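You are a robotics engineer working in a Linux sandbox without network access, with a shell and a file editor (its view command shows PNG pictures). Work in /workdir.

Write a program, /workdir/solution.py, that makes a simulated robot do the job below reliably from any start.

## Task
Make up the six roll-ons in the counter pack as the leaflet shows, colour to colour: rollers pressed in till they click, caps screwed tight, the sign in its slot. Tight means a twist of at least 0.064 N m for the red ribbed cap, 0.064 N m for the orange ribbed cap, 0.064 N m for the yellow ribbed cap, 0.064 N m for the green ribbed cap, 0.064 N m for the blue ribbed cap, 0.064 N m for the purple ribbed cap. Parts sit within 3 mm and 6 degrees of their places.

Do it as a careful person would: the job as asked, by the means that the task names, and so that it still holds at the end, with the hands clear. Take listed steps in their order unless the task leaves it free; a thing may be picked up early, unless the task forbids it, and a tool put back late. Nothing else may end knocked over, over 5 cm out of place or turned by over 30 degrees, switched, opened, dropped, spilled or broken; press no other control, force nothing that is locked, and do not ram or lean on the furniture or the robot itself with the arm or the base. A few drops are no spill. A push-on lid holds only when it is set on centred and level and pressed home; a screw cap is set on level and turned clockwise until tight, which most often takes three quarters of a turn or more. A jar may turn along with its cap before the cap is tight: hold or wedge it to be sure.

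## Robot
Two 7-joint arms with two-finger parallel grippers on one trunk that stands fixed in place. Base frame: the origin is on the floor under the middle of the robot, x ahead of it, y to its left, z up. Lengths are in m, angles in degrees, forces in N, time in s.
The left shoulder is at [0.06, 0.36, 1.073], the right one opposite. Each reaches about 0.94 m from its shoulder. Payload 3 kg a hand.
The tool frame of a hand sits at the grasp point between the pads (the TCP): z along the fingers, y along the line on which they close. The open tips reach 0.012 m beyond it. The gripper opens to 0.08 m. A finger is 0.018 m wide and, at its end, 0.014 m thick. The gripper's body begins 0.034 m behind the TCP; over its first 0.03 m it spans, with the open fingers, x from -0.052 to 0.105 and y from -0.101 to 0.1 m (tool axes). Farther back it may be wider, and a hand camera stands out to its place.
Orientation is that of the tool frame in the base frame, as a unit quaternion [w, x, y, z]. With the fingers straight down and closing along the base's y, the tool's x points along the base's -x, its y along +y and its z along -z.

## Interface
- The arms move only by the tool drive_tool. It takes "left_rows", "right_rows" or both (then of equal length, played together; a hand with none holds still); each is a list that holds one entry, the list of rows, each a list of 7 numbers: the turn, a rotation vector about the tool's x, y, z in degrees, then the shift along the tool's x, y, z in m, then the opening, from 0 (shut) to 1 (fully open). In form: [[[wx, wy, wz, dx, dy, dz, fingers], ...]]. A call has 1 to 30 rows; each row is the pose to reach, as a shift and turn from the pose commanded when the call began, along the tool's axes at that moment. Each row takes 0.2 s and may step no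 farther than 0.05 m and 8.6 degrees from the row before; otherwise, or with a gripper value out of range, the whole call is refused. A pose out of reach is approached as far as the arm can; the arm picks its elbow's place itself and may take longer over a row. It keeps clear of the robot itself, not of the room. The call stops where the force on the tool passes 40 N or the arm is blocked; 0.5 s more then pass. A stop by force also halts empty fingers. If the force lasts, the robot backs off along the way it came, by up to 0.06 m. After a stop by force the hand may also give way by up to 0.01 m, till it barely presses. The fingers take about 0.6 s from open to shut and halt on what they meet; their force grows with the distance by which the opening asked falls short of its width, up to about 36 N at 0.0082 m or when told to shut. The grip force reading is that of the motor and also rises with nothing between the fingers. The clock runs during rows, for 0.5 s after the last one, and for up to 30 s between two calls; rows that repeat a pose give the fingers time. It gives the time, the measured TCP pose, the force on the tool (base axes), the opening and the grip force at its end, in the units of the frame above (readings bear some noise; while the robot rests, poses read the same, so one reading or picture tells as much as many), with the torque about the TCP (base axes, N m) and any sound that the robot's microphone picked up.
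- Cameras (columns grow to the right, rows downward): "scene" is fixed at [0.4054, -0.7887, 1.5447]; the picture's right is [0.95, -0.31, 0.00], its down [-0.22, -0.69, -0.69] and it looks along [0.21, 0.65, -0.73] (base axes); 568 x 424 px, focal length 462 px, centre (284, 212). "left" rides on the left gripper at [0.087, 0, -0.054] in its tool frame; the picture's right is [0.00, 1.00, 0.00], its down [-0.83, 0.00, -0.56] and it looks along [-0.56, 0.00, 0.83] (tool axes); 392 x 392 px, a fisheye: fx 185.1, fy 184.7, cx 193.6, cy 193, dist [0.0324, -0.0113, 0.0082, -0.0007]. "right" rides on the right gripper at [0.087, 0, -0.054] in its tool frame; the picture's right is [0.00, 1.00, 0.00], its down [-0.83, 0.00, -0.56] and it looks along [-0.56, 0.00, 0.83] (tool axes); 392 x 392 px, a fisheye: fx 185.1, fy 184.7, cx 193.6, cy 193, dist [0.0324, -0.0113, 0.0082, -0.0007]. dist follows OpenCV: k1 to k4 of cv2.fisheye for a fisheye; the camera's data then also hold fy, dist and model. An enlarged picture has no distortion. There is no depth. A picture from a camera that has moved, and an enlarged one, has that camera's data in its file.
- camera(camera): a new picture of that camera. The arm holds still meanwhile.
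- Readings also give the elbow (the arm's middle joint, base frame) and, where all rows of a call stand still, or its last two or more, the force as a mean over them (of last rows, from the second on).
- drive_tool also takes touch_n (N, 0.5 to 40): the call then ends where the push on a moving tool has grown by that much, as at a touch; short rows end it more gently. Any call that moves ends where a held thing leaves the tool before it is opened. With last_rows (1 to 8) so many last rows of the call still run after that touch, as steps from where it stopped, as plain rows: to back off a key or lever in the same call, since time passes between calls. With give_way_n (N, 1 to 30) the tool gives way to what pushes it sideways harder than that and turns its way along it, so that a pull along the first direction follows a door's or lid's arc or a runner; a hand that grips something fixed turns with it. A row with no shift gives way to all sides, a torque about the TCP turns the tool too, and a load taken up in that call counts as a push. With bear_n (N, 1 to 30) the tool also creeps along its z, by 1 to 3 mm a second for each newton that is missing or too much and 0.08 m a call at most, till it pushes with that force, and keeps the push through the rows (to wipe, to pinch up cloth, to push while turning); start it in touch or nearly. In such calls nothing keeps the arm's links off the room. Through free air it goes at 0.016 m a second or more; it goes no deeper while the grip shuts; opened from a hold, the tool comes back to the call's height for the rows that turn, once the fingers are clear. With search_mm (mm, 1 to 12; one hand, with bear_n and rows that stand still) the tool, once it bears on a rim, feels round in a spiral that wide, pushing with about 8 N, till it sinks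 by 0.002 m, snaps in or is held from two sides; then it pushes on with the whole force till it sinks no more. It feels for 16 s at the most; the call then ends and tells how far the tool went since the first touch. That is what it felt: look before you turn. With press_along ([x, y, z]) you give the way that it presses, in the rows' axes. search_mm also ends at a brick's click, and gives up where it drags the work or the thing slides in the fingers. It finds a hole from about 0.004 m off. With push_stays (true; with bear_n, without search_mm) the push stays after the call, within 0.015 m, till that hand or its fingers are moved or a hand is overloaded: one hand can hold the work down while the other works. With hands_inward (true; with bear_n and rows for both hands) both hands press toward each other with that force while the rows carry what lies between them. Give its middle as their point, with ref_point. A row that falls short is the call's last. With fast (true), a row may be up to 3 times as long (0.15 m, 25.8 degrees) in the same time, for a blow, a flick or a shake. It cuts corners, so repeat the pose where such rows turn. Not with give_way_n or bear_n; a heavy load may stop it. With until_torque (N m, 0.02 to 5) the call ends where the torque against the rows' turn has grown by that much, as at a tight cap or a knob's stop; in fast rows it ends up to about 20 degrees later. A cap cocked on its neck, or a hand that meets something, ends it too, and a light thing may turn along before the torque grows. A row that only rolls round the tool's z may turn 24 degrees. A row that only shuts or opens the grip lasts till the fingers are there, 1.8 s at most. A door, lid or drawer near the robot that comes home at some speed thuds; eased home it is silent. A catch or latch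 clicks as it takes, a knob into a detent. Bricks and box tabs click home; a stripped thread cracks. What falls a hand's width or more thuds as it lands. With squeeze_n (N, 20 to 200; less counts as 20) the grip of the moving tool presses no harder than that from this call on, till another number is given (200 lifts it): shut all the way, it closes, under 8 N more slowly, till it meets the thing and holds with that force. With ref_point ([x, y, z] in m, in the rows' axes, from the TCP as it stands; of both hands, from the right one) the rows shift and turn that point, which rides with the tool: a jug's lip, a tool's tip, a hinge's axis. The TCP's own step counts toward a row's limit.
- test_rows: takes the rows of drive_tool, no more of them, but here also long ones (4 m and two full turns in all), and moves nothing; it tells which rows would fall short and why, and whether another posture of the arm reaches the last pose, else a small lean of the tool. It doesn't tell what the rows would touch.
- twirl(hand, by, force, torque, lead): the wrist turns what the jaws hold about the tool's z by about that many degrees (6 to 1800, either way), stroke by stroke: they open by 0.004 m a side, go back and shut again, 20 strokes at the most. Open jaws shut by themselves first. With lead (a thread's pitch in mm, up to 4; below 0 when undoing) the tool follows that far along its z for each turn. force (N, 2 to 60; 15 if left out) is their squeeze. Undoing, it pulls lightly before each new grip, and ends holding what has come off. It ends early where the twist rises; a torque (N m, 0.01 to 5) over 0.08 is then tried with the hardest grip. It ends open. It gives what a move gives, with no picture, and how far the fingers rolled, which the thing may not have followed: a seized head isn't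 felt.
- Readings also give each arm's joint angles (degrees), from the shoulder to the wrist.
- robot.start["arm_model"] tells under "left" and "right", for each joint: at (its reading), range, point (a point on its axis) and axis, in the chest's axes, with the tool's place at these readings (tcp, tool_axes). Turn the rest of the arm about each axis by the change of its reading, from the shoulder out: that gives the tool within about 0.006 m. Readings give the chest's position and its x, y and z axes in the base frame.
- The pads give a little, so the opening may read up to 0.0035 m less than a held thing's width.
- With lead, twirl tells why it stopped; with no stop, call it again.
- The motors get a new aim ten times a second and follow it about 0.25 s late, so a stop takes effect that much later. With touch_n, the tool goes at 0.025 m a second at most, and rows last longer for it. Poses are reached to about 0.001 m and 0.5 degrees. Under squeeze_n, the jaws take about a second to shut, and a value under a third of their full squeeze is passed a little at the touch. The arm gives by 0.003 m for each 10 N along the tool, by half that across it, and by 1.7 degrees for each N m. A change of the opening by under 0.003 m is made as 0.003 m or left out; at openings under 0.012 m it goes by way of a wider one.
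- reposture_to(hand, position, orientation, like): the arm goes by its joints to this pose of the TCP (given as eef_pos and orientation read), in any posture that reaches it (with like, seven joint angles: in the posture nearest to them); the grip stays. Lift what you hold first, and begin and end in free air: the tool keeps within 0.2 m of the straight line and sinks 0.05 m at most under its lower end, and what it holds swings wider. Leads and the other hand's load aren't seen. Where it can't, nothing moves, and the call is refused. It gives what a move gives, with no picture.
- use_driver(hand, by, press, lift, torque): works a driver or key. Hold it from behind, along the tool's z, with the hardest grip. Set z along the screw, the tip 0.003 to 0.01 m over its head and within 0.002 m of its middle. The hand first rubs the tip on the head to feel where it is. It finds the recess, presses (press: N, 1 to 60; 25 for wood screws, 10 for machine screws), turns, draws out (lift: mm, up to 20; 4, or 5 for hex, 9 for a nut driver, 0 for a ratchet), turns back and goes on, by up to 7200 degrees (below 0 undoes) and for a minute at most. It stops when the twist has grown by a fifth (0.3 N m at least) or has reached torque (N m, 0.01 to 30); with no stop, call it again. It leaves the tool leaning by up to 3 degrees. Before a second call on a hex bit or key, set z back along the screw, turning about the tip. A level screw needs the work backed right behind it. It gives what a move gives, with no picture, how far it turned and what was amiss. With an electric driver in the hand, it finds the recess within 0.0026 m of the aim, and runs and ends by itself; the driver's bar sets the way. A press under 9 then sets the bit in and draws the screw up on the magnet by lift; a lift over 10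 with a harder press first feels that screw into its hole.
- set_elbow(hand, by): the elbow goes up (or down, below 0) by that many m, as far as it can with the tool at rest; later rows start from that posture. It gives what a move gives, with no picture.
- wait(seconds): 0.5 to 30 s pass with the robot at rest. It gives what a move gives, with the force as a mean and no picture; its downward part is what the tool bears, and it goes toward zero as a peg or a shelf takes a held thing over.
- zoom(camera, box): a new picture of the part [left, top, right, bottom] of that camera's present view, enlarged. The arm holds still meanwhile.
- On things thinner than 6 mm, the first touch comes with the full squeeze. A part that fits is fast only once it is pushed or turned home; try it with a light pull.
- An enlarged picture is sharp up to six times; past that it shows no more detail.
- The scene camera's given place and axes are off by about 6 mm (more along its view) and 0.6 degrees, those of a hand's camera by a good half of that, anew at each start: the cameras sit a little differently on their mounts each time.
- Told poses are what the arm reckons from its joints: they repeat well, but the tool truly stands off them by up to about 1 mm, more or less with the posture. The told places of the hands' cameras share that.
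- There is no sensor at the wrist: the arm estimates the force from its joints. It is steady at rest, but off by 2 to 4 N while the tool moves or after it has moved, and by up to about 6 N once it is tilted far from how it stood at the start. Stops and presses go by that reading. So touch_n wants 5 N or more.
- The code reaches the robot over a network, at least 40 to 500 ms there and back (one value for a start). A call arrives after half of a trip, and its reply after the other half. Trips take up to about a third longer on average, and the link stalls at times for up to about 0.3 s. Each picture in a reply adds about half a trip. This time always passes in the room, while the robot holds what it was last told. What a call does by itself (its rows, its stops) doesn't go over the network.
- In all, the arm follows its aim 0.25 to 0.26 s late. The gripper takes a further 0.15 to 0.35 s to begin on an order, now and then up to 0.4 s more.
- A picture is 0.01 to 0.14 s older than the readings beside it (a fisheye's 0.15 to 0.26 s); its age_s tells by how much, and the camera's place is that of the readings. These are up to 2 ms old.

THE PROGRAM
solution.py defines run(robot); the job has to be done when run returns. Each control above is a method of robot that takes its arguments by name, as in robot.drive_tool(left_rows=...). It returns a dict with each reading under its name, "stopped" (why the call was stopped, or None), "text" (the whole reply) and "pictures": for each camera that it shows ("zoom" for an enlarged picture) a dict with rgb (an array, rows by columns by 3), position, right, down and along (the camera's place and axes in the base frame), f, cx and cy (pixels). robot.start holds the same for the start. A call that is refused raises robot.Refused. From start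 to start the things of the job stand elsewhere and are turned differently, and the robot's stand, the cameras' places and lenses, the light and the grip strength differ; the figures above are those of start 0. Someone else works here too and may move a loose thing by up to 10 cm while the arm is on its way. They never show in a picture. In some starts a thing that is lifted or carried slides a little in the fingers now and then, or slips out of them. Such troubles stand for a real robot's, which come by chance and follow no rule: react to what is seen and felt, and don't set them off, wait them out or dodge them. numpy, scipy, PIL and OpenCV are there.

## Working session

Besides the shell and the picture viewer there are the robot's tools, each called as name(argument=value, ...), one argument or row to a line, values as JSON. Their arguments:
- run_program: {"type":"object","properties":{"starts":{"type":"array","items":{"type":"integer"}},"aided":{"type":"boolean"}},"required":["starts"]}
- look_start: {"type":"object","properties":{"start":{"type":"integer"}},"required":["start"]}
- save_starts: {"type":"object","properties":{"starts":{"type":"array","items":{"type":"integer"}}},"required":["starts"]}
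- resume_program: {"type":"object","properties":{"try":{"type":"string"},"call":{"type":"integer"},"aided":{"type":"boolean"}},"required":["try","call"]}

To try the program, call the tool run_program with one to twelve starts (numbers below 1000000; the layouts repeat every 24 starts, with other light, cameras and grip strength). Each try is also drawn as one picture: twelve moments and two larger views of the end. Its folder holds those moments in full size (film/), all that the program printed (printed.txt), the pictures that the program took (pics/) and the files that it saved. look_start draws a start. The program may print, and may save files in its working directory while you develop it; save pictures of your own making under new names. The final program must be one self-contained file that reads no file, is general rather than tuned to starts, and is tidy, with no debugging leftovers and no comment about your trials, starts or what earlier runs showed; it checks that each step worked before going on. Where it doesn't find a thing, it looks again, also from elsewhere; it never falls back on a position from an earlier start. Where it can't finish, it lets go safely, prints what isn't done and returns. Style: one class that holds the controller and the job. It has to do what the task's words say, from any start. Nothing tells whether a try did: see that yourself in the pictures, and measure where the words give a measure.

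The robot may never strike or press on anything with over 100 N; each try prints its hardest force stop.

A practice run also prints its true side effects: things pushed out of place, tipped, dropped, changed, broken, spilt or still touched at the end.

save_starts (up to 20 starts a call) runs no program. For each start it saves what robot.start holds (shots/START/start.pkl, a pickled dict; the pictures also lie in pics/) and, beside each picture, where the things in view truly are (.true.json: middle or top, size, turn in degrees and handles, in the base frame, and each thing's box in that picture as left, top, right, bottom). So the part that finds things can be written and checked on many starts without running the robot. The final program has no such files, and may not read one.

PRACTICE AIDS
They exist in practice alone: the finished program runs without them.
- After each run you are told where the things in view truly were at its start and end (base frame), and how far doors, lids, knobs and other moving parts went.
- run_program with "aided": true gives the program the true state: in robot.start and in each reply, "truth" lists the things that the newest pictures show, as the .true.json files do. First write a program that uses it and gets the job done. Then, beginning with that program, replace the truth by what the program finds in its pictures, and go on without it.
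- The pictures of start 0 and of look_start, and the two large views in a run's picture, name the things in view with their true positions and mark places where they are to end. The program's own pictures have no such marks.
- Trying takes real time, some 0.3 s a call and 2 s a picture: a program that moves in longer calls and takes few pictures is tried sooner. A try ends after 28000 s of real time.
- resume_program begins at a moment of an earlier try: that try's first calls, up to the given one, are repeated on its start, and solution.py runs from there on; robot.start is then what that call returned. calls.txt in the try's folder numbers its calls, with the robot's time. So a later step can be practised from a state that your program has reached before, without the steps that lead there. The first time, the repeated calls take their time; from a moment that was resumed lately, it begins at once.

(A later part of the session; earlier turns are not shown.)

run_program(
  starts=[29,30,33,35,36,41,39,46,45,24,43,28],
  aided=true,
)

```text
start 29: the program ran to its end; ended at 0 s after 0 calls; force stops 0; side effects: none; picture: runs/045_start29/film.png
truly, at the start (base frame, m): counter pack middle [0.648, 0.12, 0.755], turned 166.0 degrees; red slim bottle middle [0.649, 0.31, 0.75], turned -14.0 degrees; orange slim bottle middle [0.728, 0.286, 0.772], turned -41.0 degrees; yellow slim bottle middle [0.607, 0.417, 0.756], turned -17.0 degrees; green slim bottle middle [0.891, 0.393, 0.75], turned -105.0 degrees; blue slim bottle middle [0.651, 0.542, 0.778], turned 43.0 degrees; purple slim bottle middle [0.641, 0.462, 0.778], turned 46.0 degrees; black sign middle [0.82, 0.445, 0.805], turned -104.0 degrees; roller plug middle [0.725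, -0.064, 0.753], turned -62.0 degrees; red ribbed cap middle [0.861, -0.267, 0.751], turned -24.0 degrees; roller plug middle [0.644, -0.03, 0.747], turned 141.0 degrees; orange ribbed cap middle [0.595, -0.082, 0.756], turned -9.0 degrees; roller plug middle [0.763, -0.06, 0.753], turned -176.0 degrees; yellow ribbed cap middle [0.754, -0.215, 0.757], turned -116.0 degrees; roller plug middle [0.902, -0.194, 0.747], turned 17.0 degrees; green ribbed cap middle [0.816, -0.15, 0.757], turned 107.0 degrees
truly, at the end (base frame, m): counter pack middle [0.648, 0.12, 0.755], turned 166.0 degrees; red slim bottle middle [0.649, 0.31, 0.75], turned -14.0 degrees; orange slim bottle middle [0.728, 0.286, 0.772], turned -41.0 degrees; yellow slim bottle middle [0.607, 0.417, 0.756], turned -17.0 degrees; green slim bottle middle [0.891, 0.393, 0.75], turned -105.0 degrees; blue slim bottle middle [0.651, 0.542, 0.778], turned 43.0 degrees; purple slim bottle middle [0.641, 0.462, 0.778], turned 46.0 degrees; black sign middle [0.82, 0.445, 0.805], turned -104.0 degrees; roller plug middle [0.725, -0.064, 0.753], turned -62.0 degrees; red ribbed cap middle [0.861, -0.267, 0.751], turned -24.0 degrees; roller plug middle [0.644, -0.03, 0.747], turned 141.0 degrees; orange ribbed cap middle [0.595, -0.082, 0.756], turned -9.0 degrees; roller plug middle [0.763, -0.06, 0.753], turned -176.0 degrees; yellow ribbed cap middle [0.754, -0.215, 0.757], turned -116.0 degrees; roller plug middle [0.902, -0.194, 0.747], turned 17.0 degrees; green ribbed cap middle [0.816, -0.15, 0.757], turned 107.0 degrees
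Trace   self.free_hands()
    ~~~~~~~~~~~~~~~^^
  File "solution.py", line 1946, in f
    try: return inner(s, *a, **k)
                ~~~~~^^^^^^^^^^^^
  File "solution.py", line 1929, in free_hands
    if 'left the tool' in str(getattr(s.robot, 'last', {}).get('stopped')) or s.sign_in: s.setbacks -= 1
                              ^^^^^^^^^^^^^^^^^^^^^^^^^^^^^^^^
AttributeError: 'function' object has no attribute 'get'

END 0 calls t 0 cpu 0 done 0 fast 0 sign False

start 30: the program ran to its end; ended at 0 s after 0 calls; force stops 0; side effects: none; picture: runs/045_start30/film.png
truly, at the start (base frame, m): counter pack middle [0.814, 0.097, 0.755], turned 147.0 degrees; red slim bottle middle [0.811, 0.377, 0.778], turned 23.0 degrees; orange slim bottle middle [0.642, 0.428, 0.778], turned -108.0 degrees; yellow slim bottle middle [0.707, 0.237, 0.75], turned 171.0 degrees; green slim bottle middle [0.628, 0.362, 0.778], turned -59.0 degrees; blue slim bottle middle [0.776, 0.29, 0.778], turned 56.0 degrees; purple slim bottle middle [0.651, 0.319, 0.778], turned -105.0 degrees; black sign middle [0.857, 0.388, 0.805], turned -98.0 degrees; roller plug middle [0.744, -0.117, 0.747], turned -25.0 degrees; red ribbed cap middle [0.782, -0.293, 0.757], turned -56.0 degrees; roller plug middle [0.74, -0.418, 0.747], turned 96.0 degrees; orange ribbed cap middle [0.636, -0.28, 0.757], turned 167.0 degrees; roller plug middle [0.841, -0.225, 0.753], turned -64.0 degrees; yellow ribbed cap middle [0.649, -0.337, 0.757], turned 146.0 degrees; roller plug middle [0.776, -0.169, 0.753], turned -88.0 degrees; green ribbed cap middle [0.859, -0.333, 0.757], turned -135.0 degrees
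truly, at the end (base frame, m): counter pack middle [0.814, 0.097, 0.755], turned 147.0 degrees; red slim bottle middle [0.811, 0.377, 0.778], turned 23.0 degrees; orange slim bottle middle [0.642, 0.428, 0.778], turned -108.0 degrees; yellow slim bottle middle [0.707, 0.237, 0.75], turned 171.0 degrees; green slim bottle middle [0.628, 0.362, 0.778], turned -59.0 degrees; blue slim bottle middle [0.776, 0.29, 0.778], turned 56.0 degrees; purple slim bottle middle [0.651, 0.319, 0.778], turned -105.0 degrees; black sign middle [0.857, 0.388, 0.805], turned -98.0 degrees; roller plug middle [0.744, -0.117, 0.747], turned -25.0 degrees; red ribbed cap middle [0.782, -0.293, 0.757], turned -56.0 degrees; roller plug middle [0.74, -0.418, 0.747], turned 96.0 degrees; orange ribbed cap middle [0.636, -0.28, 0.757], turned 167.0 degrees; roller plug middle [0.841, -0.225, 0.753], turned -64.0 degrees; yellow ribbed cap middle [0.649, -0.337, 0.757], turned 146.0 degrees; roller plug middle [0.776, -0.169, 0.753], turned -88.0 degrees; green ribbed cap middle [0.859, -0.333, 0.757], turned -135.0 degrees
Trace   self.free_hands()
    ~~~~~~~~~~~~~~~^^
  File "solution.py", line 1946, in f
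    try: return inner(s, *a, **k)
                ~~~~~^^^^^^^^^^^^
  File "solution.py", line 1929, in free_hands
    if 'left the tool' in str(getattr(s.robot, 'last', {}).get('stopped')) or s.sign_in: s.setbacks -= 1
                              ^^^^^^^^^^^^^^^^^^^^^^^^^^^^^^^^
AttributeError: 'function' object has no attribute 'get'

END 0 calls t 0 cpu 0 done 0 fast 0 sign False

start 33: the program ran to its end; ended at 0 s after 0 calls; force stops 0; side effects: none; picture: runs/045_start33/film.png
truly, at the start (base frame, m): counter pack middle [0.791, 0.166, 0.755], turned -11.0 degrees; red slim bottle middle [0.716, 0.543, 0.778], turned -151.0 degrees; orange slim bottle middle [0.63, 0.445, 0.778], turned 167.0 degrees; yellow slim bottle middle [0.887, 0.287, 0.772], turned 26.0 degrees; green slim bottle middle [0.596, 0.365, 0.772], turned -33.0 degrees; blue slim bottle middle [0.665, 0.548, 0.756], turned 90.0 degrees; purple slim bottle middle [0.654, 0.342, 0.778], turned -97.0 degrees; black sign middle [0.851, 0.435, 0.805], turned -90.0 degrees; roller plug middle [0.774, -0.262, 0.753], turned 83.0 degrees; red ribbed cap middle [0.595, -0.155, 0.75], turned 123.0 degrees; roller plug middle [0.614, -0.033, 0.747], turned -13.0 degrees; orange ribbed cap middle [0.803, -0.009, 0.751], turned 56.0 degrees; roller plug middle [0.635, -0.148, 0.753], turned -15.0 degrees; yellow ribbed cap middle [0.684, -0.065, 0.757], turned -66.0 degrees; roller plug middle [0.861, -0.025, 0.747], turned 157.0 degrees; green ribbed cap middle [0.783, -0.1, 0.757], turned -63.0 degrees
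truly, at the end (base frame, m): counter pack middle [0.791, 0.166, 0.755], turned -11.0 degrees; red slim bottle middle [0.716, 0.543, 0.778], turned -151.0 degrees; orange slim bottle middle [0.63, 0.445, 0.778], turned 167.0 degrees; yellow slim bottle middle [0.887, 0.287, 0.772], turned 26.0 degrees; green slim bottle middle [0.596, 0.365, 0.772], turned -33.0 degrees; blue slim bottle middle [0.665, 0.548, 0.756], turned 90.0 degrees; purple slim bottle middle [0.654, 0.342, 0.778], turned -97.0 degrees; black sign middle [0.851, 0.435, 0.805], turned -90.0 degrees; roller plug middle [0.774, -0.262, 0.753], turned 83.0 degrees; red ribbed cap middle [0.595, -0.155, 0.75], turned 123.0 degrees; roller plug middle [0.614, -0.033, 0.747], turned -13.0 degrees; orange ribbed cap middle [0.803, -0.009, 0.751], turned 56.0 degrees; roller plug middle [0.635, -0.148, 0.753], turned -15.0 degrees; yellow ribbed cap middle [0.684, -0.065, 0.757], turned -66.0 degrees; roller plug middle [0.861, -0.025, 0.747], turned 157.0 degrees; green ribbed cap middle [0.783, -0.1, 0.757], turned -63.0 degrees
Trace   self.free_hands()
    ~~~~~~~~~~~~~~~^^
  File "solution.py", line 1946, in f
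    try: return inner(s, *a, **k)
                ~~~~~^^^^^^^^^^^^
  File "solution.py", line 1929, in free_hands
    if 'left the tool' in str(getattr(s.robot, 'last', {}).get('stopped')) or s.sign_in: s.setbacks -= 1
                              ^^^^^^^^^^^^^^^^^^^^^^^^^^^^^^^^
AttributeError: 'function' object has no attribute 'get'

END 0 calls t 0 cpu 0 done 0 fast 0 sign False

start 35: the program ran to its end; ended at 0 s after 0 calls; force stops 0; side effects: none; picture: runs/045_start35/film.png
truly, at the start (base frame, m): counter pack middle [0.689, 0.195, 0.755], turned -174.0 degrees; red slim bottle middle [0.784, 0.6, 0.778], turned -129.0 degrees; orange slim bottle middle [0.862, 0.399, 0.772], turned -170.0 degrees; yellow slim bottle middle [0.862, 0.452, 0.772], turned 23.0 degrees; green slim bottle middle [0.604, 0.553, 0.756], turned -174.0 degrees; blue slim bottle middle [0.758, 0.515, 0.778], turned -173.0 degrees; purple slim bottle middle [0.578, 0.346, 0.782], turned 99.0 degrees; black sign middle [0.79, 0.485, 0.805], turned -87.0 degrees; roller plug middle [0.609, -0.124, 0.753], turned -98.0 degrees; red ribbed cap middle [0.7, -0.284, 0.75], turned -131.0 degrees; roller plug middle [0.68, 0.019, 0.747], turned 123.0 degrees; orange ribbed cap middle [0.744, -0.021, 0.757], turned -105.0 degrees; roller plug middle [0.696, -0.021, 0.753], turned -1.0 degrees; yellow ribbed cap middle [0.873, -0.02, 0.75], turned -171.0 degrees; roller plug middle [0.754, 0.017, 0.747], turned 79.0 degrees; green ribbed cap middle [0.741, -0.073, 0.757], turned -43.0 degrees
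truly, at the end (base frame, m): counter pack middle [0.689, 0.195, 0.755], turned -174.0 degrees; red slim bottle middle [0.784, 0.6, 0.778], turned -129.0 degrees; orange slim bottle middle [0.862, 0.399, 0.772], turned -170.0 degrees; yellow slim bottle middle [0.862, 0.452, 0.772], turned 23.0 degrees; green slim bottle middle [0.604, 0.553, 0.756], turned -174.0 degrees; blue slim bottle middle [0.758, 0.515, 0.778], turned -173.0 degrees; purple slim bottle middle [0.578, 0.346, 0.782], turned 99.0 degrees; black sign middle [0.79, 0.485, 0.805], turned -87.0 degrees; roller plug middle [0.609, -0.124, 0.753], turned -98.0 degrees; red ribbed cap middle [0.7, -0.284, 0.75], turned -131.0 degrees; roller plug middle [0.68, 0.019, 0.747], turned 123.0 degrees; orange ribbed cap middle [0.744, -0.021, 0.757], turned -105.0 degrees; roller plug middle [0.696, -0.021, 0.753], turned -1.0 degrees; yellow ribbed cap middle [0.873, -0.02, 0.75], turned -171.0 degrees; roller plug middle [0.754, 0.017, 0.747], turned 79.0 degrees; green ribbed cap middle [0.741, -0.073, 0.757], turned -43.0 degrees
Trace   self.free_hands()
    ~~~~~~~~~~~~~~~^^
  File "solution.py", line 1946, in f
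    try: return inner(s, *a, **k)
                ~~~~~^^^^^^^^^^^^
  File "solution.py", line 1929, in free_hands
    if 'left the tool' in str(getattr(s.robot, 'last', {}).get('stopped')) or s.sign_in: s.setbacks -= 1
                              ^^^^^^^^^^^^^^^^^^^^^^^^^^^^^^^^
AttributeError: 'function' object has no attribute 'get'

END 0 calls t 0 cpu 0 done 0 fast 0 sign False

start 36: the program ran to its end; ended at 0 s after 0 calls; force stops 0; side effects: none; picture: runs/045_start36/film.png
truly, at the start (base frame, m): counter pack middle [0.768, 0.141, 0.755], turned 167.0 degrees; red slim bottle middle [0.862, 0.426, 0.772], turned 135.0 degrees; orange slim bottle middle [0.574, 0.29, 0.772], turned 22.0 degrees; yellow slim bottle middle [0.757, 0.551, 0.778], turned 132.0 degrees; green slim bottle middle [0.682, 0.46, 0.778], turned -171.0 degrees; blue slim bottle middle [0.628, 0.256, 0.75], turned 12.0 degrees; purple slim bottle middle [0.777, 0.289, 0.772], turned 119.0 degrees; black sign middle [0.801, 0.435, 0.805], turned -90.0 degrees; roller plug middle [0.773, -0.228, 0.753], turned -22.0 degrees; red ribbed cap middle [0.619, -0.097, 0.757], turned 119.0 degrees; roller plug middle [0.811, -0.032, 0.747], turned 89.0 degrees; orange ribbed cap middle [0.794, -0.124, 0.757], turned 133.0 degrees; roller plug middle [0.624, -0.177, 0.753], turned -78.0 degrees; yellow ribbed cap middle [0.754, -0.022, 0.75], turned 148.0 degrees; roller plug middle [0.859, -0.087, 0.753], turned -126.0 degrees; green ribbed cap middle [0.617, -0.268, 0.757], turned -101.0 degrees
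truly, at the end (base frame, m): counter pack middle [0.768, 0.141, 0.755], turned 167.0 degrees; red slim bottle middle [0.862, 0.426, 0.772], turned 135.0 degrees; orange slim bottle middle [0.574, 0.29, 0.772], turned 22.0 degrees; yellow slim bottle middle [0.757, 0.551, 0.778], turned 132.0 degrees; green slim bottle middle [0.682, 0.46, 0.778], turned -171.0 degrees; blue slim bottle middle [0.628, 0.256, 0.75], turned 12.0 degrees; purple slim bottle middle [0.777, 0.289, 0.772], turned 119.0 degrees; black sign middle [0.801, 0.435, 0.805], turned -90.0 degrees; roller plug middle [0.773, -0.228, 0.753], turned -22.0 degrees; red ribbed cap middle [0.619, -0.097, 0.757], turned 119.0 degrees; roller plug middle [0.811, -0.032, 0.747], turned 89.0 degrees; orange ribbed cap middle [0.794, -0.124, 0.757], turned 133.0 degrees; roller plug middle [0.624, -0.177, 0.753], turned -78.0 degrees; yellow ribbed cap middle [0.754, -0.022, 0.75], turned 148.0 degrees; roller plug middle [0.859, -0.087, 0.753], turned -126.0 degrees; green ribbed cap middle [0.617, -0.268, 0.757], turned -101.0 degrees
Trace   self.free_hands()
    ~~~~~~~~~~~~~~~^^
  File "solution.py", line 1946, in f
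    try: return inner(s, *a, **k)
                ~~~~~^^^^^^^^^^^^
  File "solution.py", line 1929, in free_hands
    if 'left the tool' in str(getattr(s.robot, 'last', {}).get('stopped')) or s.sign_in: s.setbacks -= 1
                              ^^^^^^^^^^^^^^^^^^^^^^^^^^^^^^^^
AttributeError: 'function' object has no attribute 'get'

END 0 calls t 0 cpu 0 done 0 fast 0 sign False

start 41: the program ran to its end; ended at 0 s after 0 calls; force stops 0; side effects: none; picture: runs/045_start41/film.png
truly, at the start (base frame, m): counter pack middle [0.781, 0.227, 0.755], turned -176.0 degrees; red slim bottle middle [0.746, 0.56, 0.778], turned -83.0 degrees; orange slim bottle middle [0.573, 0.356, 0.782], turned -67.0 degrees; yellow slim bottle middle [0.682, 0.63, 0.772], turned 172.0 degrees; green slim bottle middle [0.766, 0.374, 0.778], turned 10.0 degrees; blue slim bottle middle [0.588, 0.464, 0.778], turned -174.0 degrees; purple slim bottle middle [0.75, 0.519, 0.778], turned 175.0 degrees; black sign middle [0.801, 0.485, 0.805], turned -90.0 degrees; roller plug middle [0.656, -0.089, 0.753], turned 74.0 degrees; red ribbed cap middle [0.712, 0.006, 0.756], turned 167.0 degrees; roller plug middle [0.694, -0.243, 0.747], turned -4.0 degrees; orange ribbed cap middle [0.6, -0.223, 0.756], turned -91.0 degrees; roller plug middle [0.587, -0.07, 0.753], turned -14.0 degrees; yellow ribbed cap middle [0.857, -0.208, 0.75], turned -60.0 degrees; roller plug middle [0.606, -0.133, 0.753], turned -4.0 degrees; green ribbed cap middle [0.659, 0.001, 0.757], turned 136.0 degrees
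truly, at the end (base frame, m): counter pack middle [0.781, 0.227, 0.755], turned -176.0 degrees; red slim bottle middle [0.746, 0.56, 0.778], turned -83.0 degrees; orange slim bottle middle [0.573, 0.356, 0.782], turned -67.0 degrees; yellow slim bottle middle [0.682, 0.63, 0.772], turned 172.0 degrees; green slim bottle middle [0.766, 0.374, 0.778], turned 10.0 degrees; blue slim bottle middle [0.588, 0.464, 0.778], turned -174.0 degrees; purple slim bottle middle [0.75, 0.519, 0.778], turned 175.0 degrees; black sign middle [0.801, 0.485, 0.805], turned -90.0 degrees; roller plug middle [0.656, -0.089, 0.753], turned 74.0 degrees; red ribbed cap middle [0.712, 0.006, 0.756], turned 167.0 degrees; roller plug middle [0.694, -0.243, 0.747], turned -4.0 degrees; orange ribbed cap middle [0.6, -0.223, 0.756], turned -91.0 degrees; roller plug middle [0.587, -0.07, 0.753], turned -14.0 degrees; yellow ribbed cap middle [0.857, -0.208, 0.75], turned -60.0 degrees; roller plug middle [0.606, -0.133, 0.753], turned -4.0 degrees; green ribbed cap middle [0.659, 0.001, 0.757], turned 136.0 degrees
Trace   self.free_hands()
    ~~~~~~~~~~~~~~~^^
  File "solution.py", line 1946, in f
    try: return inner(s, *a, **k)
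                ~~~~~^^^^^^^^^^^^
  File "solution.py", line 1929, in free_hands
    if 'left the tool' in str(getattr(s.robot, 'last', {}).get('stopped')) or s.sign_in: s.setbacks -= 1
                              ^^^^^^^^^^^^^^^^^^^^^^^^^^^^^^^^
AttributeError: 'function' object has no attribute 'get'

END 0 calls t 0 cpu 0 done 0 fast 0 sign False

start 39: the program ran to its end; ended at 0 s after 0 calls; force stops 0; side effects: none; picture: runs/045_start39/film.png
truly, at the start (base frame, m): counter pack middle [0.783, 0.155, 0.755], turned -174.0 degrees; red slim bottle middle [0.614, 0.497, 0.778], turned 46.0 degrees; orange slim bottle middle [0.629, 0.418, 0.778], turned -111.0 degrees; yellow slim bottle middle [0.743, 0.519, 0.778], turned -127.0 degrees; green slim bottle middle [0.805, 0.425, 0.778], turned 173.0 degrees; blue slim bottle middle [0.779, 0.271, 0.757], turned -15.0 degrees; purple slim bottle middle [0.702, 0.58, 0.772], turned -150.0 degrees; black sign middle [0.839, 0.422, 0.805], turned -84.0 degrees; roller plug middle [0.735, -0.077, 0.753], turned -29.0 degrees; red ribbed cap middle [0.652, -0.14, 0.757], turned 154.0 degrees; roller plug middle [0.792, -0.14, 0.753], turned 83.0 degrees; orange ribbed cap middle [0.815, -0.22, 0.757], turned 96.0 degrees; roller plug middle [0.652, -0.29, 0.753], turned 20.0 degrees; yellow ribbed cap middle [0.857, -0.163, 0.757], turned -175.0 degrees; roller plug middle [0.603, -0.244, 0.747], turned -71.0 degrees; green ribbed cap middle [0.92, -0.224, 0.751], turned -15.0 degrees
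truly, at the end (base frame, m): counter pack middle [0.783, 0.155, 0.755], turned -174.0 degrees; red slim bottle middle [0.614, 0.497, 0.778], turned 46.0 degrees; orange slim bottle middle [0.629, 0.418, 0.778], turned -111.0 degrees; yellow slim bottle middle [0.743, 0.519, 0.778], turned -127.0 degrees; green slim bottle middle [0.805, 0.425, 0.778], turned 173.0 degrees; blue slim bottle middle [0.779, 0.271, 0.757], turned -15.0 degrees; purple slim bottle middle [0.702, 0.58, 0.772], turned -150.0 degrees; black sign middle [0.839, 0.422, 0.805], turned -84.0 degrees; roller plug middle [0.735, -0.077, 0.753], turned -29.0 degrees; red ribbed cap middle [0.652, -0.14, 0.757], turned 154.0 degrees; roller plug middle [0.792, -0.14, 0.753], turned 83.0 degrees; orange ribbed cap middle [0.815, -0.22, 0.757], turned 96.0 degrees; roller plug middle [0.652, -0.29, 0.753], turned 20.0 degrees; yellow ribbed cap middle [0.857, -0.163, 0.757], turned -175.0 degrees; roller plug middle [0.603, -0.244, 0.747], turned -71.0 degrees; green ribbed cap middle [0.92, -0.224, 0.751], turned -15.0 degrees
Trace   self.free_hands()
    ~~~~~~~~~~~~~~~^^
  File "solution.py", line 1946, in f
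    try: return inner(s, *a, **k)
                ~~~~~^^^^^^^^^^^^
  File "solution.py", line 1929, in free_hands
    if 'left the tool' in str(getattr(s.robot, 'last', {}).get('stopped')) or s.sign_in: s.setbacks -= 1
                              ^^^^^^^^^^^^^^^^^^^^^^^^^^^^^^^^
AttributeError: 'function' object has no attribute 'get'

END 0 calls t 0 cpu 0 done 0 fast 0 sign False

start 46: the program ran to its end; ended at 0 s after 0 calls; force stops 0; side effects: none; picture: runs/045_start46/film.png
truly, at the start (base frame, m): counter pack middle [0.722, 0.121, 0.755], turned 54.0 degrees; red slim bottle middle [0.871, 0.553, 0.75], turned -89.0 degrees; orange slim bottle middle [0.652, 0.313, 0.756], turned 55.0 degrees; yellow slim bottle middle [0.77, 0.427, 0.778], turned 162.0 degrees; green slim bottle middle [0.685, 0.575, 0.778], turned -97.0 degrees; blue slim bottle middle [0.587, 0.359, 0.778], turned -129.0 degrees; purple slim bottle middle [0.852, 0.292, 0.772], turned 83.0 degrees; black sign middle [0.799, 0.474, 0.805], turned -85.0 degrees; roller plug middle [0.589, -0.07, 0.753], turned -33.0 degrees; red ribbed cap middle [0.871, -0.057, 0.751], turned -4.0 degrees; roller plug middle [0.642, -0.035, 0.747], turned -179.0 degrees; orange ribbed cap middle [0.545, 0.027, 0.75], turned -88.0 degrees; roller plug middle [0.705, -0.334, 0.747], turned -70.0 degrees; yellow ribbed cap middle [0.651, -0.344, 0.751], turned -132.0 degrees; roller plug middle [0.782, -0.153, 0.753], turned -121.0 degrees; green ribbed cap middle [0.86, -0.173, 0.751], turned -20.0 degrees
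truly, at the end (base frame, m): counter pack middle [0.722, 0.121, 0.755], turned 54.0 degrees; red slim bottle middle [0.871, 0.553, 0.75], turned -89.0 degrees; orange slim bottle middle [0.652, 0.313, 0.756], turned 55.0 degrees; yellow slim bottle middle [0.77, 0.427, 0.778], turned 162.0 degrees; green slim bottle middle [0.685, 0.575, 0.778], turned -97.0 degrees; blue slim bottle middle [0.587, 0.359, 0.778], turned -129.0 degrees; purple slim bottle middle [0.852, 0.292, 0.772], turned 83.0 degrees; black sign middle [0.799, 0.474, 0.805], turned -85.0 degrees; roller plug middle [0.589, -0.07, 0.753], turned -33.0 degrees; red ribbed cap middle [0.871, -0.057, 0.751], turned -4.0 degrees; roller plug middle [0.642, -0.035, 0.747], turned -179.0 degrees; orange ribbed cap middle [0.545, 0.027, 0.75], turned -88.0 degrees; roller plug middle [0.705, -0.334, 0.747], turned -70.0 degrees; yellow ribbed cap middle [0.651, -0.344, 0.751], turned -132.0 degrees; roller plug middle [0.782, -0.153, 0.753], turned -121.0 degrees; green ribbed cap middle [0.86, -0.173, 0.751], turned -20.0 degrees
Trace   self.free_hands()
    ~~~~~~~~~~~~~~~^^
  File "solution.py", line 1946, in f
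    try: return inner(s, *a, **k)
                ~~~~~^^^^^^^^^^^^
  File "solution.py", line 1929, in free_hands
    if 'left the tool' in str(getattr(s.robot, 'last', {}).get('stopped')) or s.sign_in: s.setbacks -= 1
                              ^^^^^^^^^^^^^^^^^^^^^^^^^^^^^^^^
AttributeError: 'function' object has no attribute 'get'

END 0 calls t 0 cpu 0 done 0 fast 0 sign False

start 45: the program ran to its end; ended at 0 s after 0 calls; force stops 0; side effects: none; picture: runs/045_start45/film.png
truly, at the start (base frame, m): counter pack middle [0.685, 0.074, 0.755], turned -161.0 degrees; red slim bottle middle [0.687, 0.361, 0.778], turned 13.0 degrees; orange slim bottle middle [0.762, 0.353, 0.778], turned 3.0 degrees; yellow slim bottle middle [0.79, 0.221, 0.778], turned -29.0 degrees; green slim bottle middle [0.611, 0.409, 0.778], turned 104.0 degrees; blue slim bottle middle [0.546, 0.32, 0.772], turned 49.0 degrees; purple slim bottle middle [0.682, 0.482, 0.772], turned 177.0 degrees; black sign middle [0.801, 0.335, 0.805], turned -90.0 degrees; roller plug middle [0.821, -0.27, 0.753], turned -151.0 degrees; red ribbed cap middle [0.811, -0.329, 0.757], turned -130.0 degrees; roller plug middle [0.772, -0.38, 0.753], turned 158.0 degrees; orange ribbed cap middle [0.58, -0.375, 0.757], turned -172.0 degrees; roller plug middle [0.786, -0.198, 0.753], turned -156.0 degrees; yellow ribbed cap middle [0.776, -0.124, 0.75], turned 13.0 degrees; roller plug middle [0.594, -0.329, 0.753], turned 81.0 degrees; green ribbed cap middle [0.824, -0.381, 0.757], turned 179.0 degrees
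truly, at the end (base frame, m): counter pack middle [0.685, 0.074, 0.755], turned -161.0 degrees; red slim bottle middle [0.687, 0.361, 0.778], turned 13.0 degrees; orange slim bottle middle [0.762, 0.353, 0.778], turned 3.0 degrees; yellow slim bottle middle [0.79, 0.221, 0.778], turned -29.0 degrees; green slim bottle middle [0.611, 0.409, 0.778], turned 104.0 degrees; blue slim bottle middle [0.546, 0.32, 0.772], turned 49.0 degrees; purple slim bottle middle [0.682, 0.482, 0.772], turned 177.0 degrees; black sign middle [0.801, 0.335, 0.805], turned -90.0 degrees; roller plug middle [0.821, -0.27, 0.753], turned -151.0 degrees; red ribbed cap middle [0.811, -0.329, 0.757], turned -130.0 degrees; roller plug middle [0.772, -0.38, 0.753], turned 158.0 degrees; orange ribbed cap middle [0.58, -0.375, 0.757], turned -172.0 degrees; roller plug middle [0.786, -0.198, 0.753], turned -156.0 degrees; yellow ribbed cap middle [0.776, -0.124, 0.75], turned 13.0 degrees; roller plug middle [0.594, -0.329, 0.753], turned 81.0 degrees; green ribbed cap middle [0.824, -0.381, 0.757], turned 179.0 degrees
Trace   self.free_hands()
    ~~~~~~~~~~~~~~~^^
  File "solution.py", line 1946, in f
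    try: return inner(s, *a, **k)
                ~~~~~^^^^^^^^^^^^
  File "solution.py", line 1929, in free_hands
    if 'left the tool' in str(getattr(s.robot, 'last', {}).get('stopped')) or s.sign_in: s.setbacks -= 1
                              ^^^^^^^^^^^^^^^^^^^^^^^^^^^^^^^^
AttributeError: 'function' object has no attribute 'get'

END 0 calls t 0 cpu 0 done 0 fast 0 sign False

start 24: the program ran to its end; ended at 0 s after 0 calls; force stops 0; side effects: none; picture: runs/045_start24/film.png
truly, at the start (base frame, m): counter pack middle [0.683, -0.067, 0.755], turned 71.0 degrees; red slim bottle middle [0.76, 0.17, 0.756], turned 178.0 degrees; orange slim bottle middle [0.611, 0.29, 0.778], turned -165.0 degrees; yellow slim bottle middle [0.762, 0.332, 0.778], turned 135.0 degrees; green slim bottle middle [0.608, 0.369, 0.778], turned 92.0 degrees; blue slim bottle middle [0.546, 0.139, 0.772], turned 137.0 degrees; purple slim bottle middle [0.721, 0.117, 0.757], turned -21.0 degrees; black sign middle [0.813, 0.259, 0.805], turned -89.0 degrees; roller plug middle [0.594, -0.321, 0.753], turned 84.0 degrees; red ribbed cap middle [0.579, -0.463, 0.756], turned -164.0 degrees; roller plug middle [0.826, -0.223, 0.747], turned 122.0 degrees; orange ribbed cap middle [0.731, -0.475, 0.757], turned -111.0 degrees; roller plug middle [0.545, -0.249, 0.747], turned 64.0 degrees; yellow ribbed cap middle [0.659, -0.223, 0.75], turned 170.0 degrees; roller plug middle [0.676, -0.274, 0.753], turned -108.0 degrees; green ribbed cap middle [0.811, -0.517, 0.75], turned 95.0 degrees
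truly, at the end (base frame, m): counter pack middle [0.683, -0.067, 0.755], turned 71.0 degrees; red slim bottle middle [0.76, 0.17, 0.756], turned 178.0 degrees; orange slim bottle middle [0.611, 0.29, 0.778], turned -165.0 degrees; yellow slim bottle middle [0.762, 0.332, 0.778], turned 135.0 degrees; green slim bottle middle [0.608, 0.369, 0.778], turned 92.0 degrees; blue slim bottle middle [0.546, 0.139, 0.772], turned 137.0 degrees; purple slim bottle middle [0.721, 0.117, 0.757], turned -21.0 degrees; black sign middle [0.813, 0.259, 0.805], turned -89.0 degrees; roller plug middle [0.594, -0.321, 0.753], turned 84.0 degrees; red ribbed cap middle [0.579, -0.463, 0.756], turned -164.0 degrees; roller plug middle [0.826, -0.223, 0.747], turned 122.0 degrees; orange ribbed cap middle [0.731, -0.475, 0.757], turned -111.0 degrees; roller plug middle [0.545, -0.249, 0.747], turned 64.0 degrees; yellow ribbed cap middle [0.659, -0.223, 0.75], turned 170.0 degrees; roller plug middle [0.676, -0.274, 0.753], turned -108.0 degrees; green ribbed cap middle [0.811, -0.517, 0.75], turned 95.0 degrees
Trace   self.free_hands()
    ~~~~~~~~~~~~~~~^^
  File "solution.py", line 1946, in f
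    try: return inner(s, *a, **k)
                ~~~~~^^^^^^^^^^^^
  File "solution.py", line 1929, in free_hands
    if 'left the tool' in str(getattr(s.robot, 'last', {}).get('stopped')) or s.sign_in: s.setbacks -= 1
                              ^^^^^^^^^^^^^^^^^^^^^^^^^^^^^^^^
AttributeError: 'function' object has no attribute 'get'

END 0 calls t 0 cpu 0 done 0 fast 0 sign False

start 43: the program ran to its end; ended at 0 s after 0 calls; force stops 0; side effects: none; picture: runs/045_start43/film.png
truly, at the start (base frame, m): counter pack middle [0.754, 0.124, 0.755], turned -58.0 degrees; red slim bottle middle [0.613, 0.296, 0.782], turned -81.0 degrees; orange slim bottle middle [0.592, 0.578, 0.75], turned -170.0 degrees; yellow slim bottle middle [0.646, 0.383, 0.778], turned -118.0 degrees; green slim bottle middle [0.658, 0.591, 0.75], turned 10.0 degrees; blue slim bottle middle [0.627, 0.472, 0.778], turned 40.0 degrees; purple slim bottle middle [0.639, 0.428, 0.778], turned -38.0 degrees; black sign middle [0.827, 0.444, 0.805], turned -80.0 degrees; roller plug middle [0.725, 0.012, 0.747], turned 87.0 degrees; red ribbed cap middle [0.816, 0.029, 0.751], turned 68.0 degrees; roller plug middle [0.739, -0.325, 0.747], turned 73.0 degrees; orange ribbed cap middle [0.593, -0.208, 0.757], turned -107.0 degrees; roller plug middle [0.545, -0.228, 0.747], turned -143.0 degrees; yellow ribbed cap middle [0.804, -0.278, 0.757], turned 169.0 degrees; roller plug middle [0.555, -0.011, 0.747], turned 23.0 degrees; green ribbed cap middle [0.719, -0.269, 0.757], turned -174.0 degrees
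truly, at the end (base frame, m): counter pack middle [0.754, 0.124, 0.755], turned -58.0 degrees; red slim bottle middle [0.613, 0.296, 0.782], turned -81.0 degrees; orange slim bottle middle [0.592, 0.578, 0.75], turned -170.0 degrees; yellow slim bottle middle [0.646, 0.383, 0.778], turned -118.0 degrees; green slim bottle middle [0.658, 0.591, 0.75], turned 10.0 degrees; blue slim bottle middle [0.627, 0.472, 0.778], turned 40.0 degrees; purple slim bottle middle [0.639, 0.428, 0.778], turned -38.0 degrees; black sign middle [0.827, 0.444, 0.805], turned -80.0 degrees; roller plug middle [0.725, 0.012, 0.747], turned 87.0 degrees; red ribbed cap middle [0.816, 0.029, 0.751], turned 68.0 degrees; roller plug middle [0.739, -0.325, 0.747], turned 73.0 degrees; orange ribbed cap middle [0.593, -0.208, 0.757], turned -107.0 degrees; roller plug middle [0.545, -0.228, 0.747], turned -143.0 degrees; yellow ribbed cap middle [0.804, -0.278, 0.757], turned 169.0 degrees; roller plug middle [0.555, -0.011, 0.747], turned 23.0 degrees; green ribbed cap middle [0.719, -0.269, 0.757], turned -174.0 degrees
Trace   self.free_hands()
    ~~~~~~~~~~~~~~~^^
  File "solution.py", line 1946, in f
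    try: return inner(s, *a, **k)
                ~~~~~^^^^^^^^^^^^
  File "solution.py", line 1929, in free_hands
    if 'left the tool' in str(getattr(s.robot, 'last', {}).get('stopped')) or s.sign_in: s.setbacks -= 1
                              ^^^^^^^^^^^^^^^^^^^^^^^^^^^^^^^^
AttributeError: 'function' object has no attribute 'get'

END 0 calls t 0 cpu 0 done 0 fast 0 sign False

start 28: the program ran to its end; ended at 0 s after 0 calls; force stops 0; side effects: none; picture: runs/045_start28/film.png
truly, at the start (base frame, m): counter pack middle [0.79, 0.04, 0.755], turned 71.0 degrees; red slim bottle middle [0.768, 0.399, 0.778], turned 54.0 degrees; orange slim bottle middle [0.64, 0.255, 0.778], turned -142.0 degrees; yellow slim bottle middle [0.807, 0.271, 0.778], turned 71.0 degrees; green slim bottle middle [0.657, 0.553, 0.75], turned -174.0 degrees; blue slim bottle middle [0.62, 0.377, 0.778], turned 84.0 degrees; purple slim bottle middle [0.544, 0.336, 0.772], turned 176.0 degrees; black sign middle [0.813, 0.376, 0.805], turned -88.0 degrees; roller plug middle [0.607, -0.11, 0.753], turned 28.0 degrees; red ribbed cap middle [0.861, -0.142, 0.75], turned -15.0 degrees; roller plug middle [0.731, -0.268, 0.753], turned -2.0 degrees; orange ribbed cap middle [0.651, -0.336, 0.757], turned 52.0 degrees; roller plug middle [0.654, -0.168, 0.753], turned -17.0 degrees; yellow ribbed cap middle [0.762, -0.186, 0.757], turned -67.0 degrees; roller plug middle [0.543, -0.266, 0.747], turned 174.0 degrees; green ribbed cap middle [0.596, -0.163, 0.757], turned -117.0 degrees
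truly, at the end (base frame, m): counter pack middle [0.79, 0.04, 0.755], turned 71.0 degrees; red slim bottle middle [0.768, 0.399, 0.778], turned 54.0 degrees; orange slim bottle middle [0.64, 0.255, 0.778], turned -142.0 degrees; yellow slim bottle middle [0.807, 0.271, 0.778], turned 71.0 degrees; green slim bottle middle [0.657, 0.553, 0.75], turned -174.0 degrees; blue slim bottle middle [0.62, 0.377, 0.778], turned 84.0 degrees; purple slim bottle middle [0.544, 0.336, 0.772], turned 176.0 degrees; black sign middle [0.813, 0.376, 0.805], turned -88.0 degrees; roller plug middle [0.607, -0.11, 0.753], turned 28.0 degrees; red ribbed cap middle [0.861, -0.142, 0.75], turned -15.0 degrees; roller plug middle [0.731, -0.268, 0.753], turned -2.0 degrees; orange ribbed cap middle [0.651, -0.336, 0.757], turned 52.0 degrees; roller plug middle [0.654, -0.168, 0.753], turned -17.0 degrees; yellow ribbed cap middle [0.762, -0.186, 0.757], turned -67.0 degrees; roller plug middle [0.543, -0.266, 0.747], turned 174.0 degrees; green ribbed cap middle [0.596, -0.163, 0.757], turned -117.0 degrees
Trace   self.free_hands()
    ~~~~~~~~~~~~~~~^^
  File "solution.py", line 1946, in f
    try: return inner(s, *a, **k)
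                ~~~~~^^^^^^^^^^^^
  File "solution.py", line 1929, in free_hands
    if 'left the tool' in str(getattr(s.robot, 'last', {}).get('stopped')) or s.sign_in: s.setbacks -= 1
                              ^^^^^^^^^^^^^^^^^^^^^^^^^^^^^^^^
AttributeError: 'function' object has no attribute 'get'

END 0 calls t 0 cpu 0 done 0 fast 0 sign False
```

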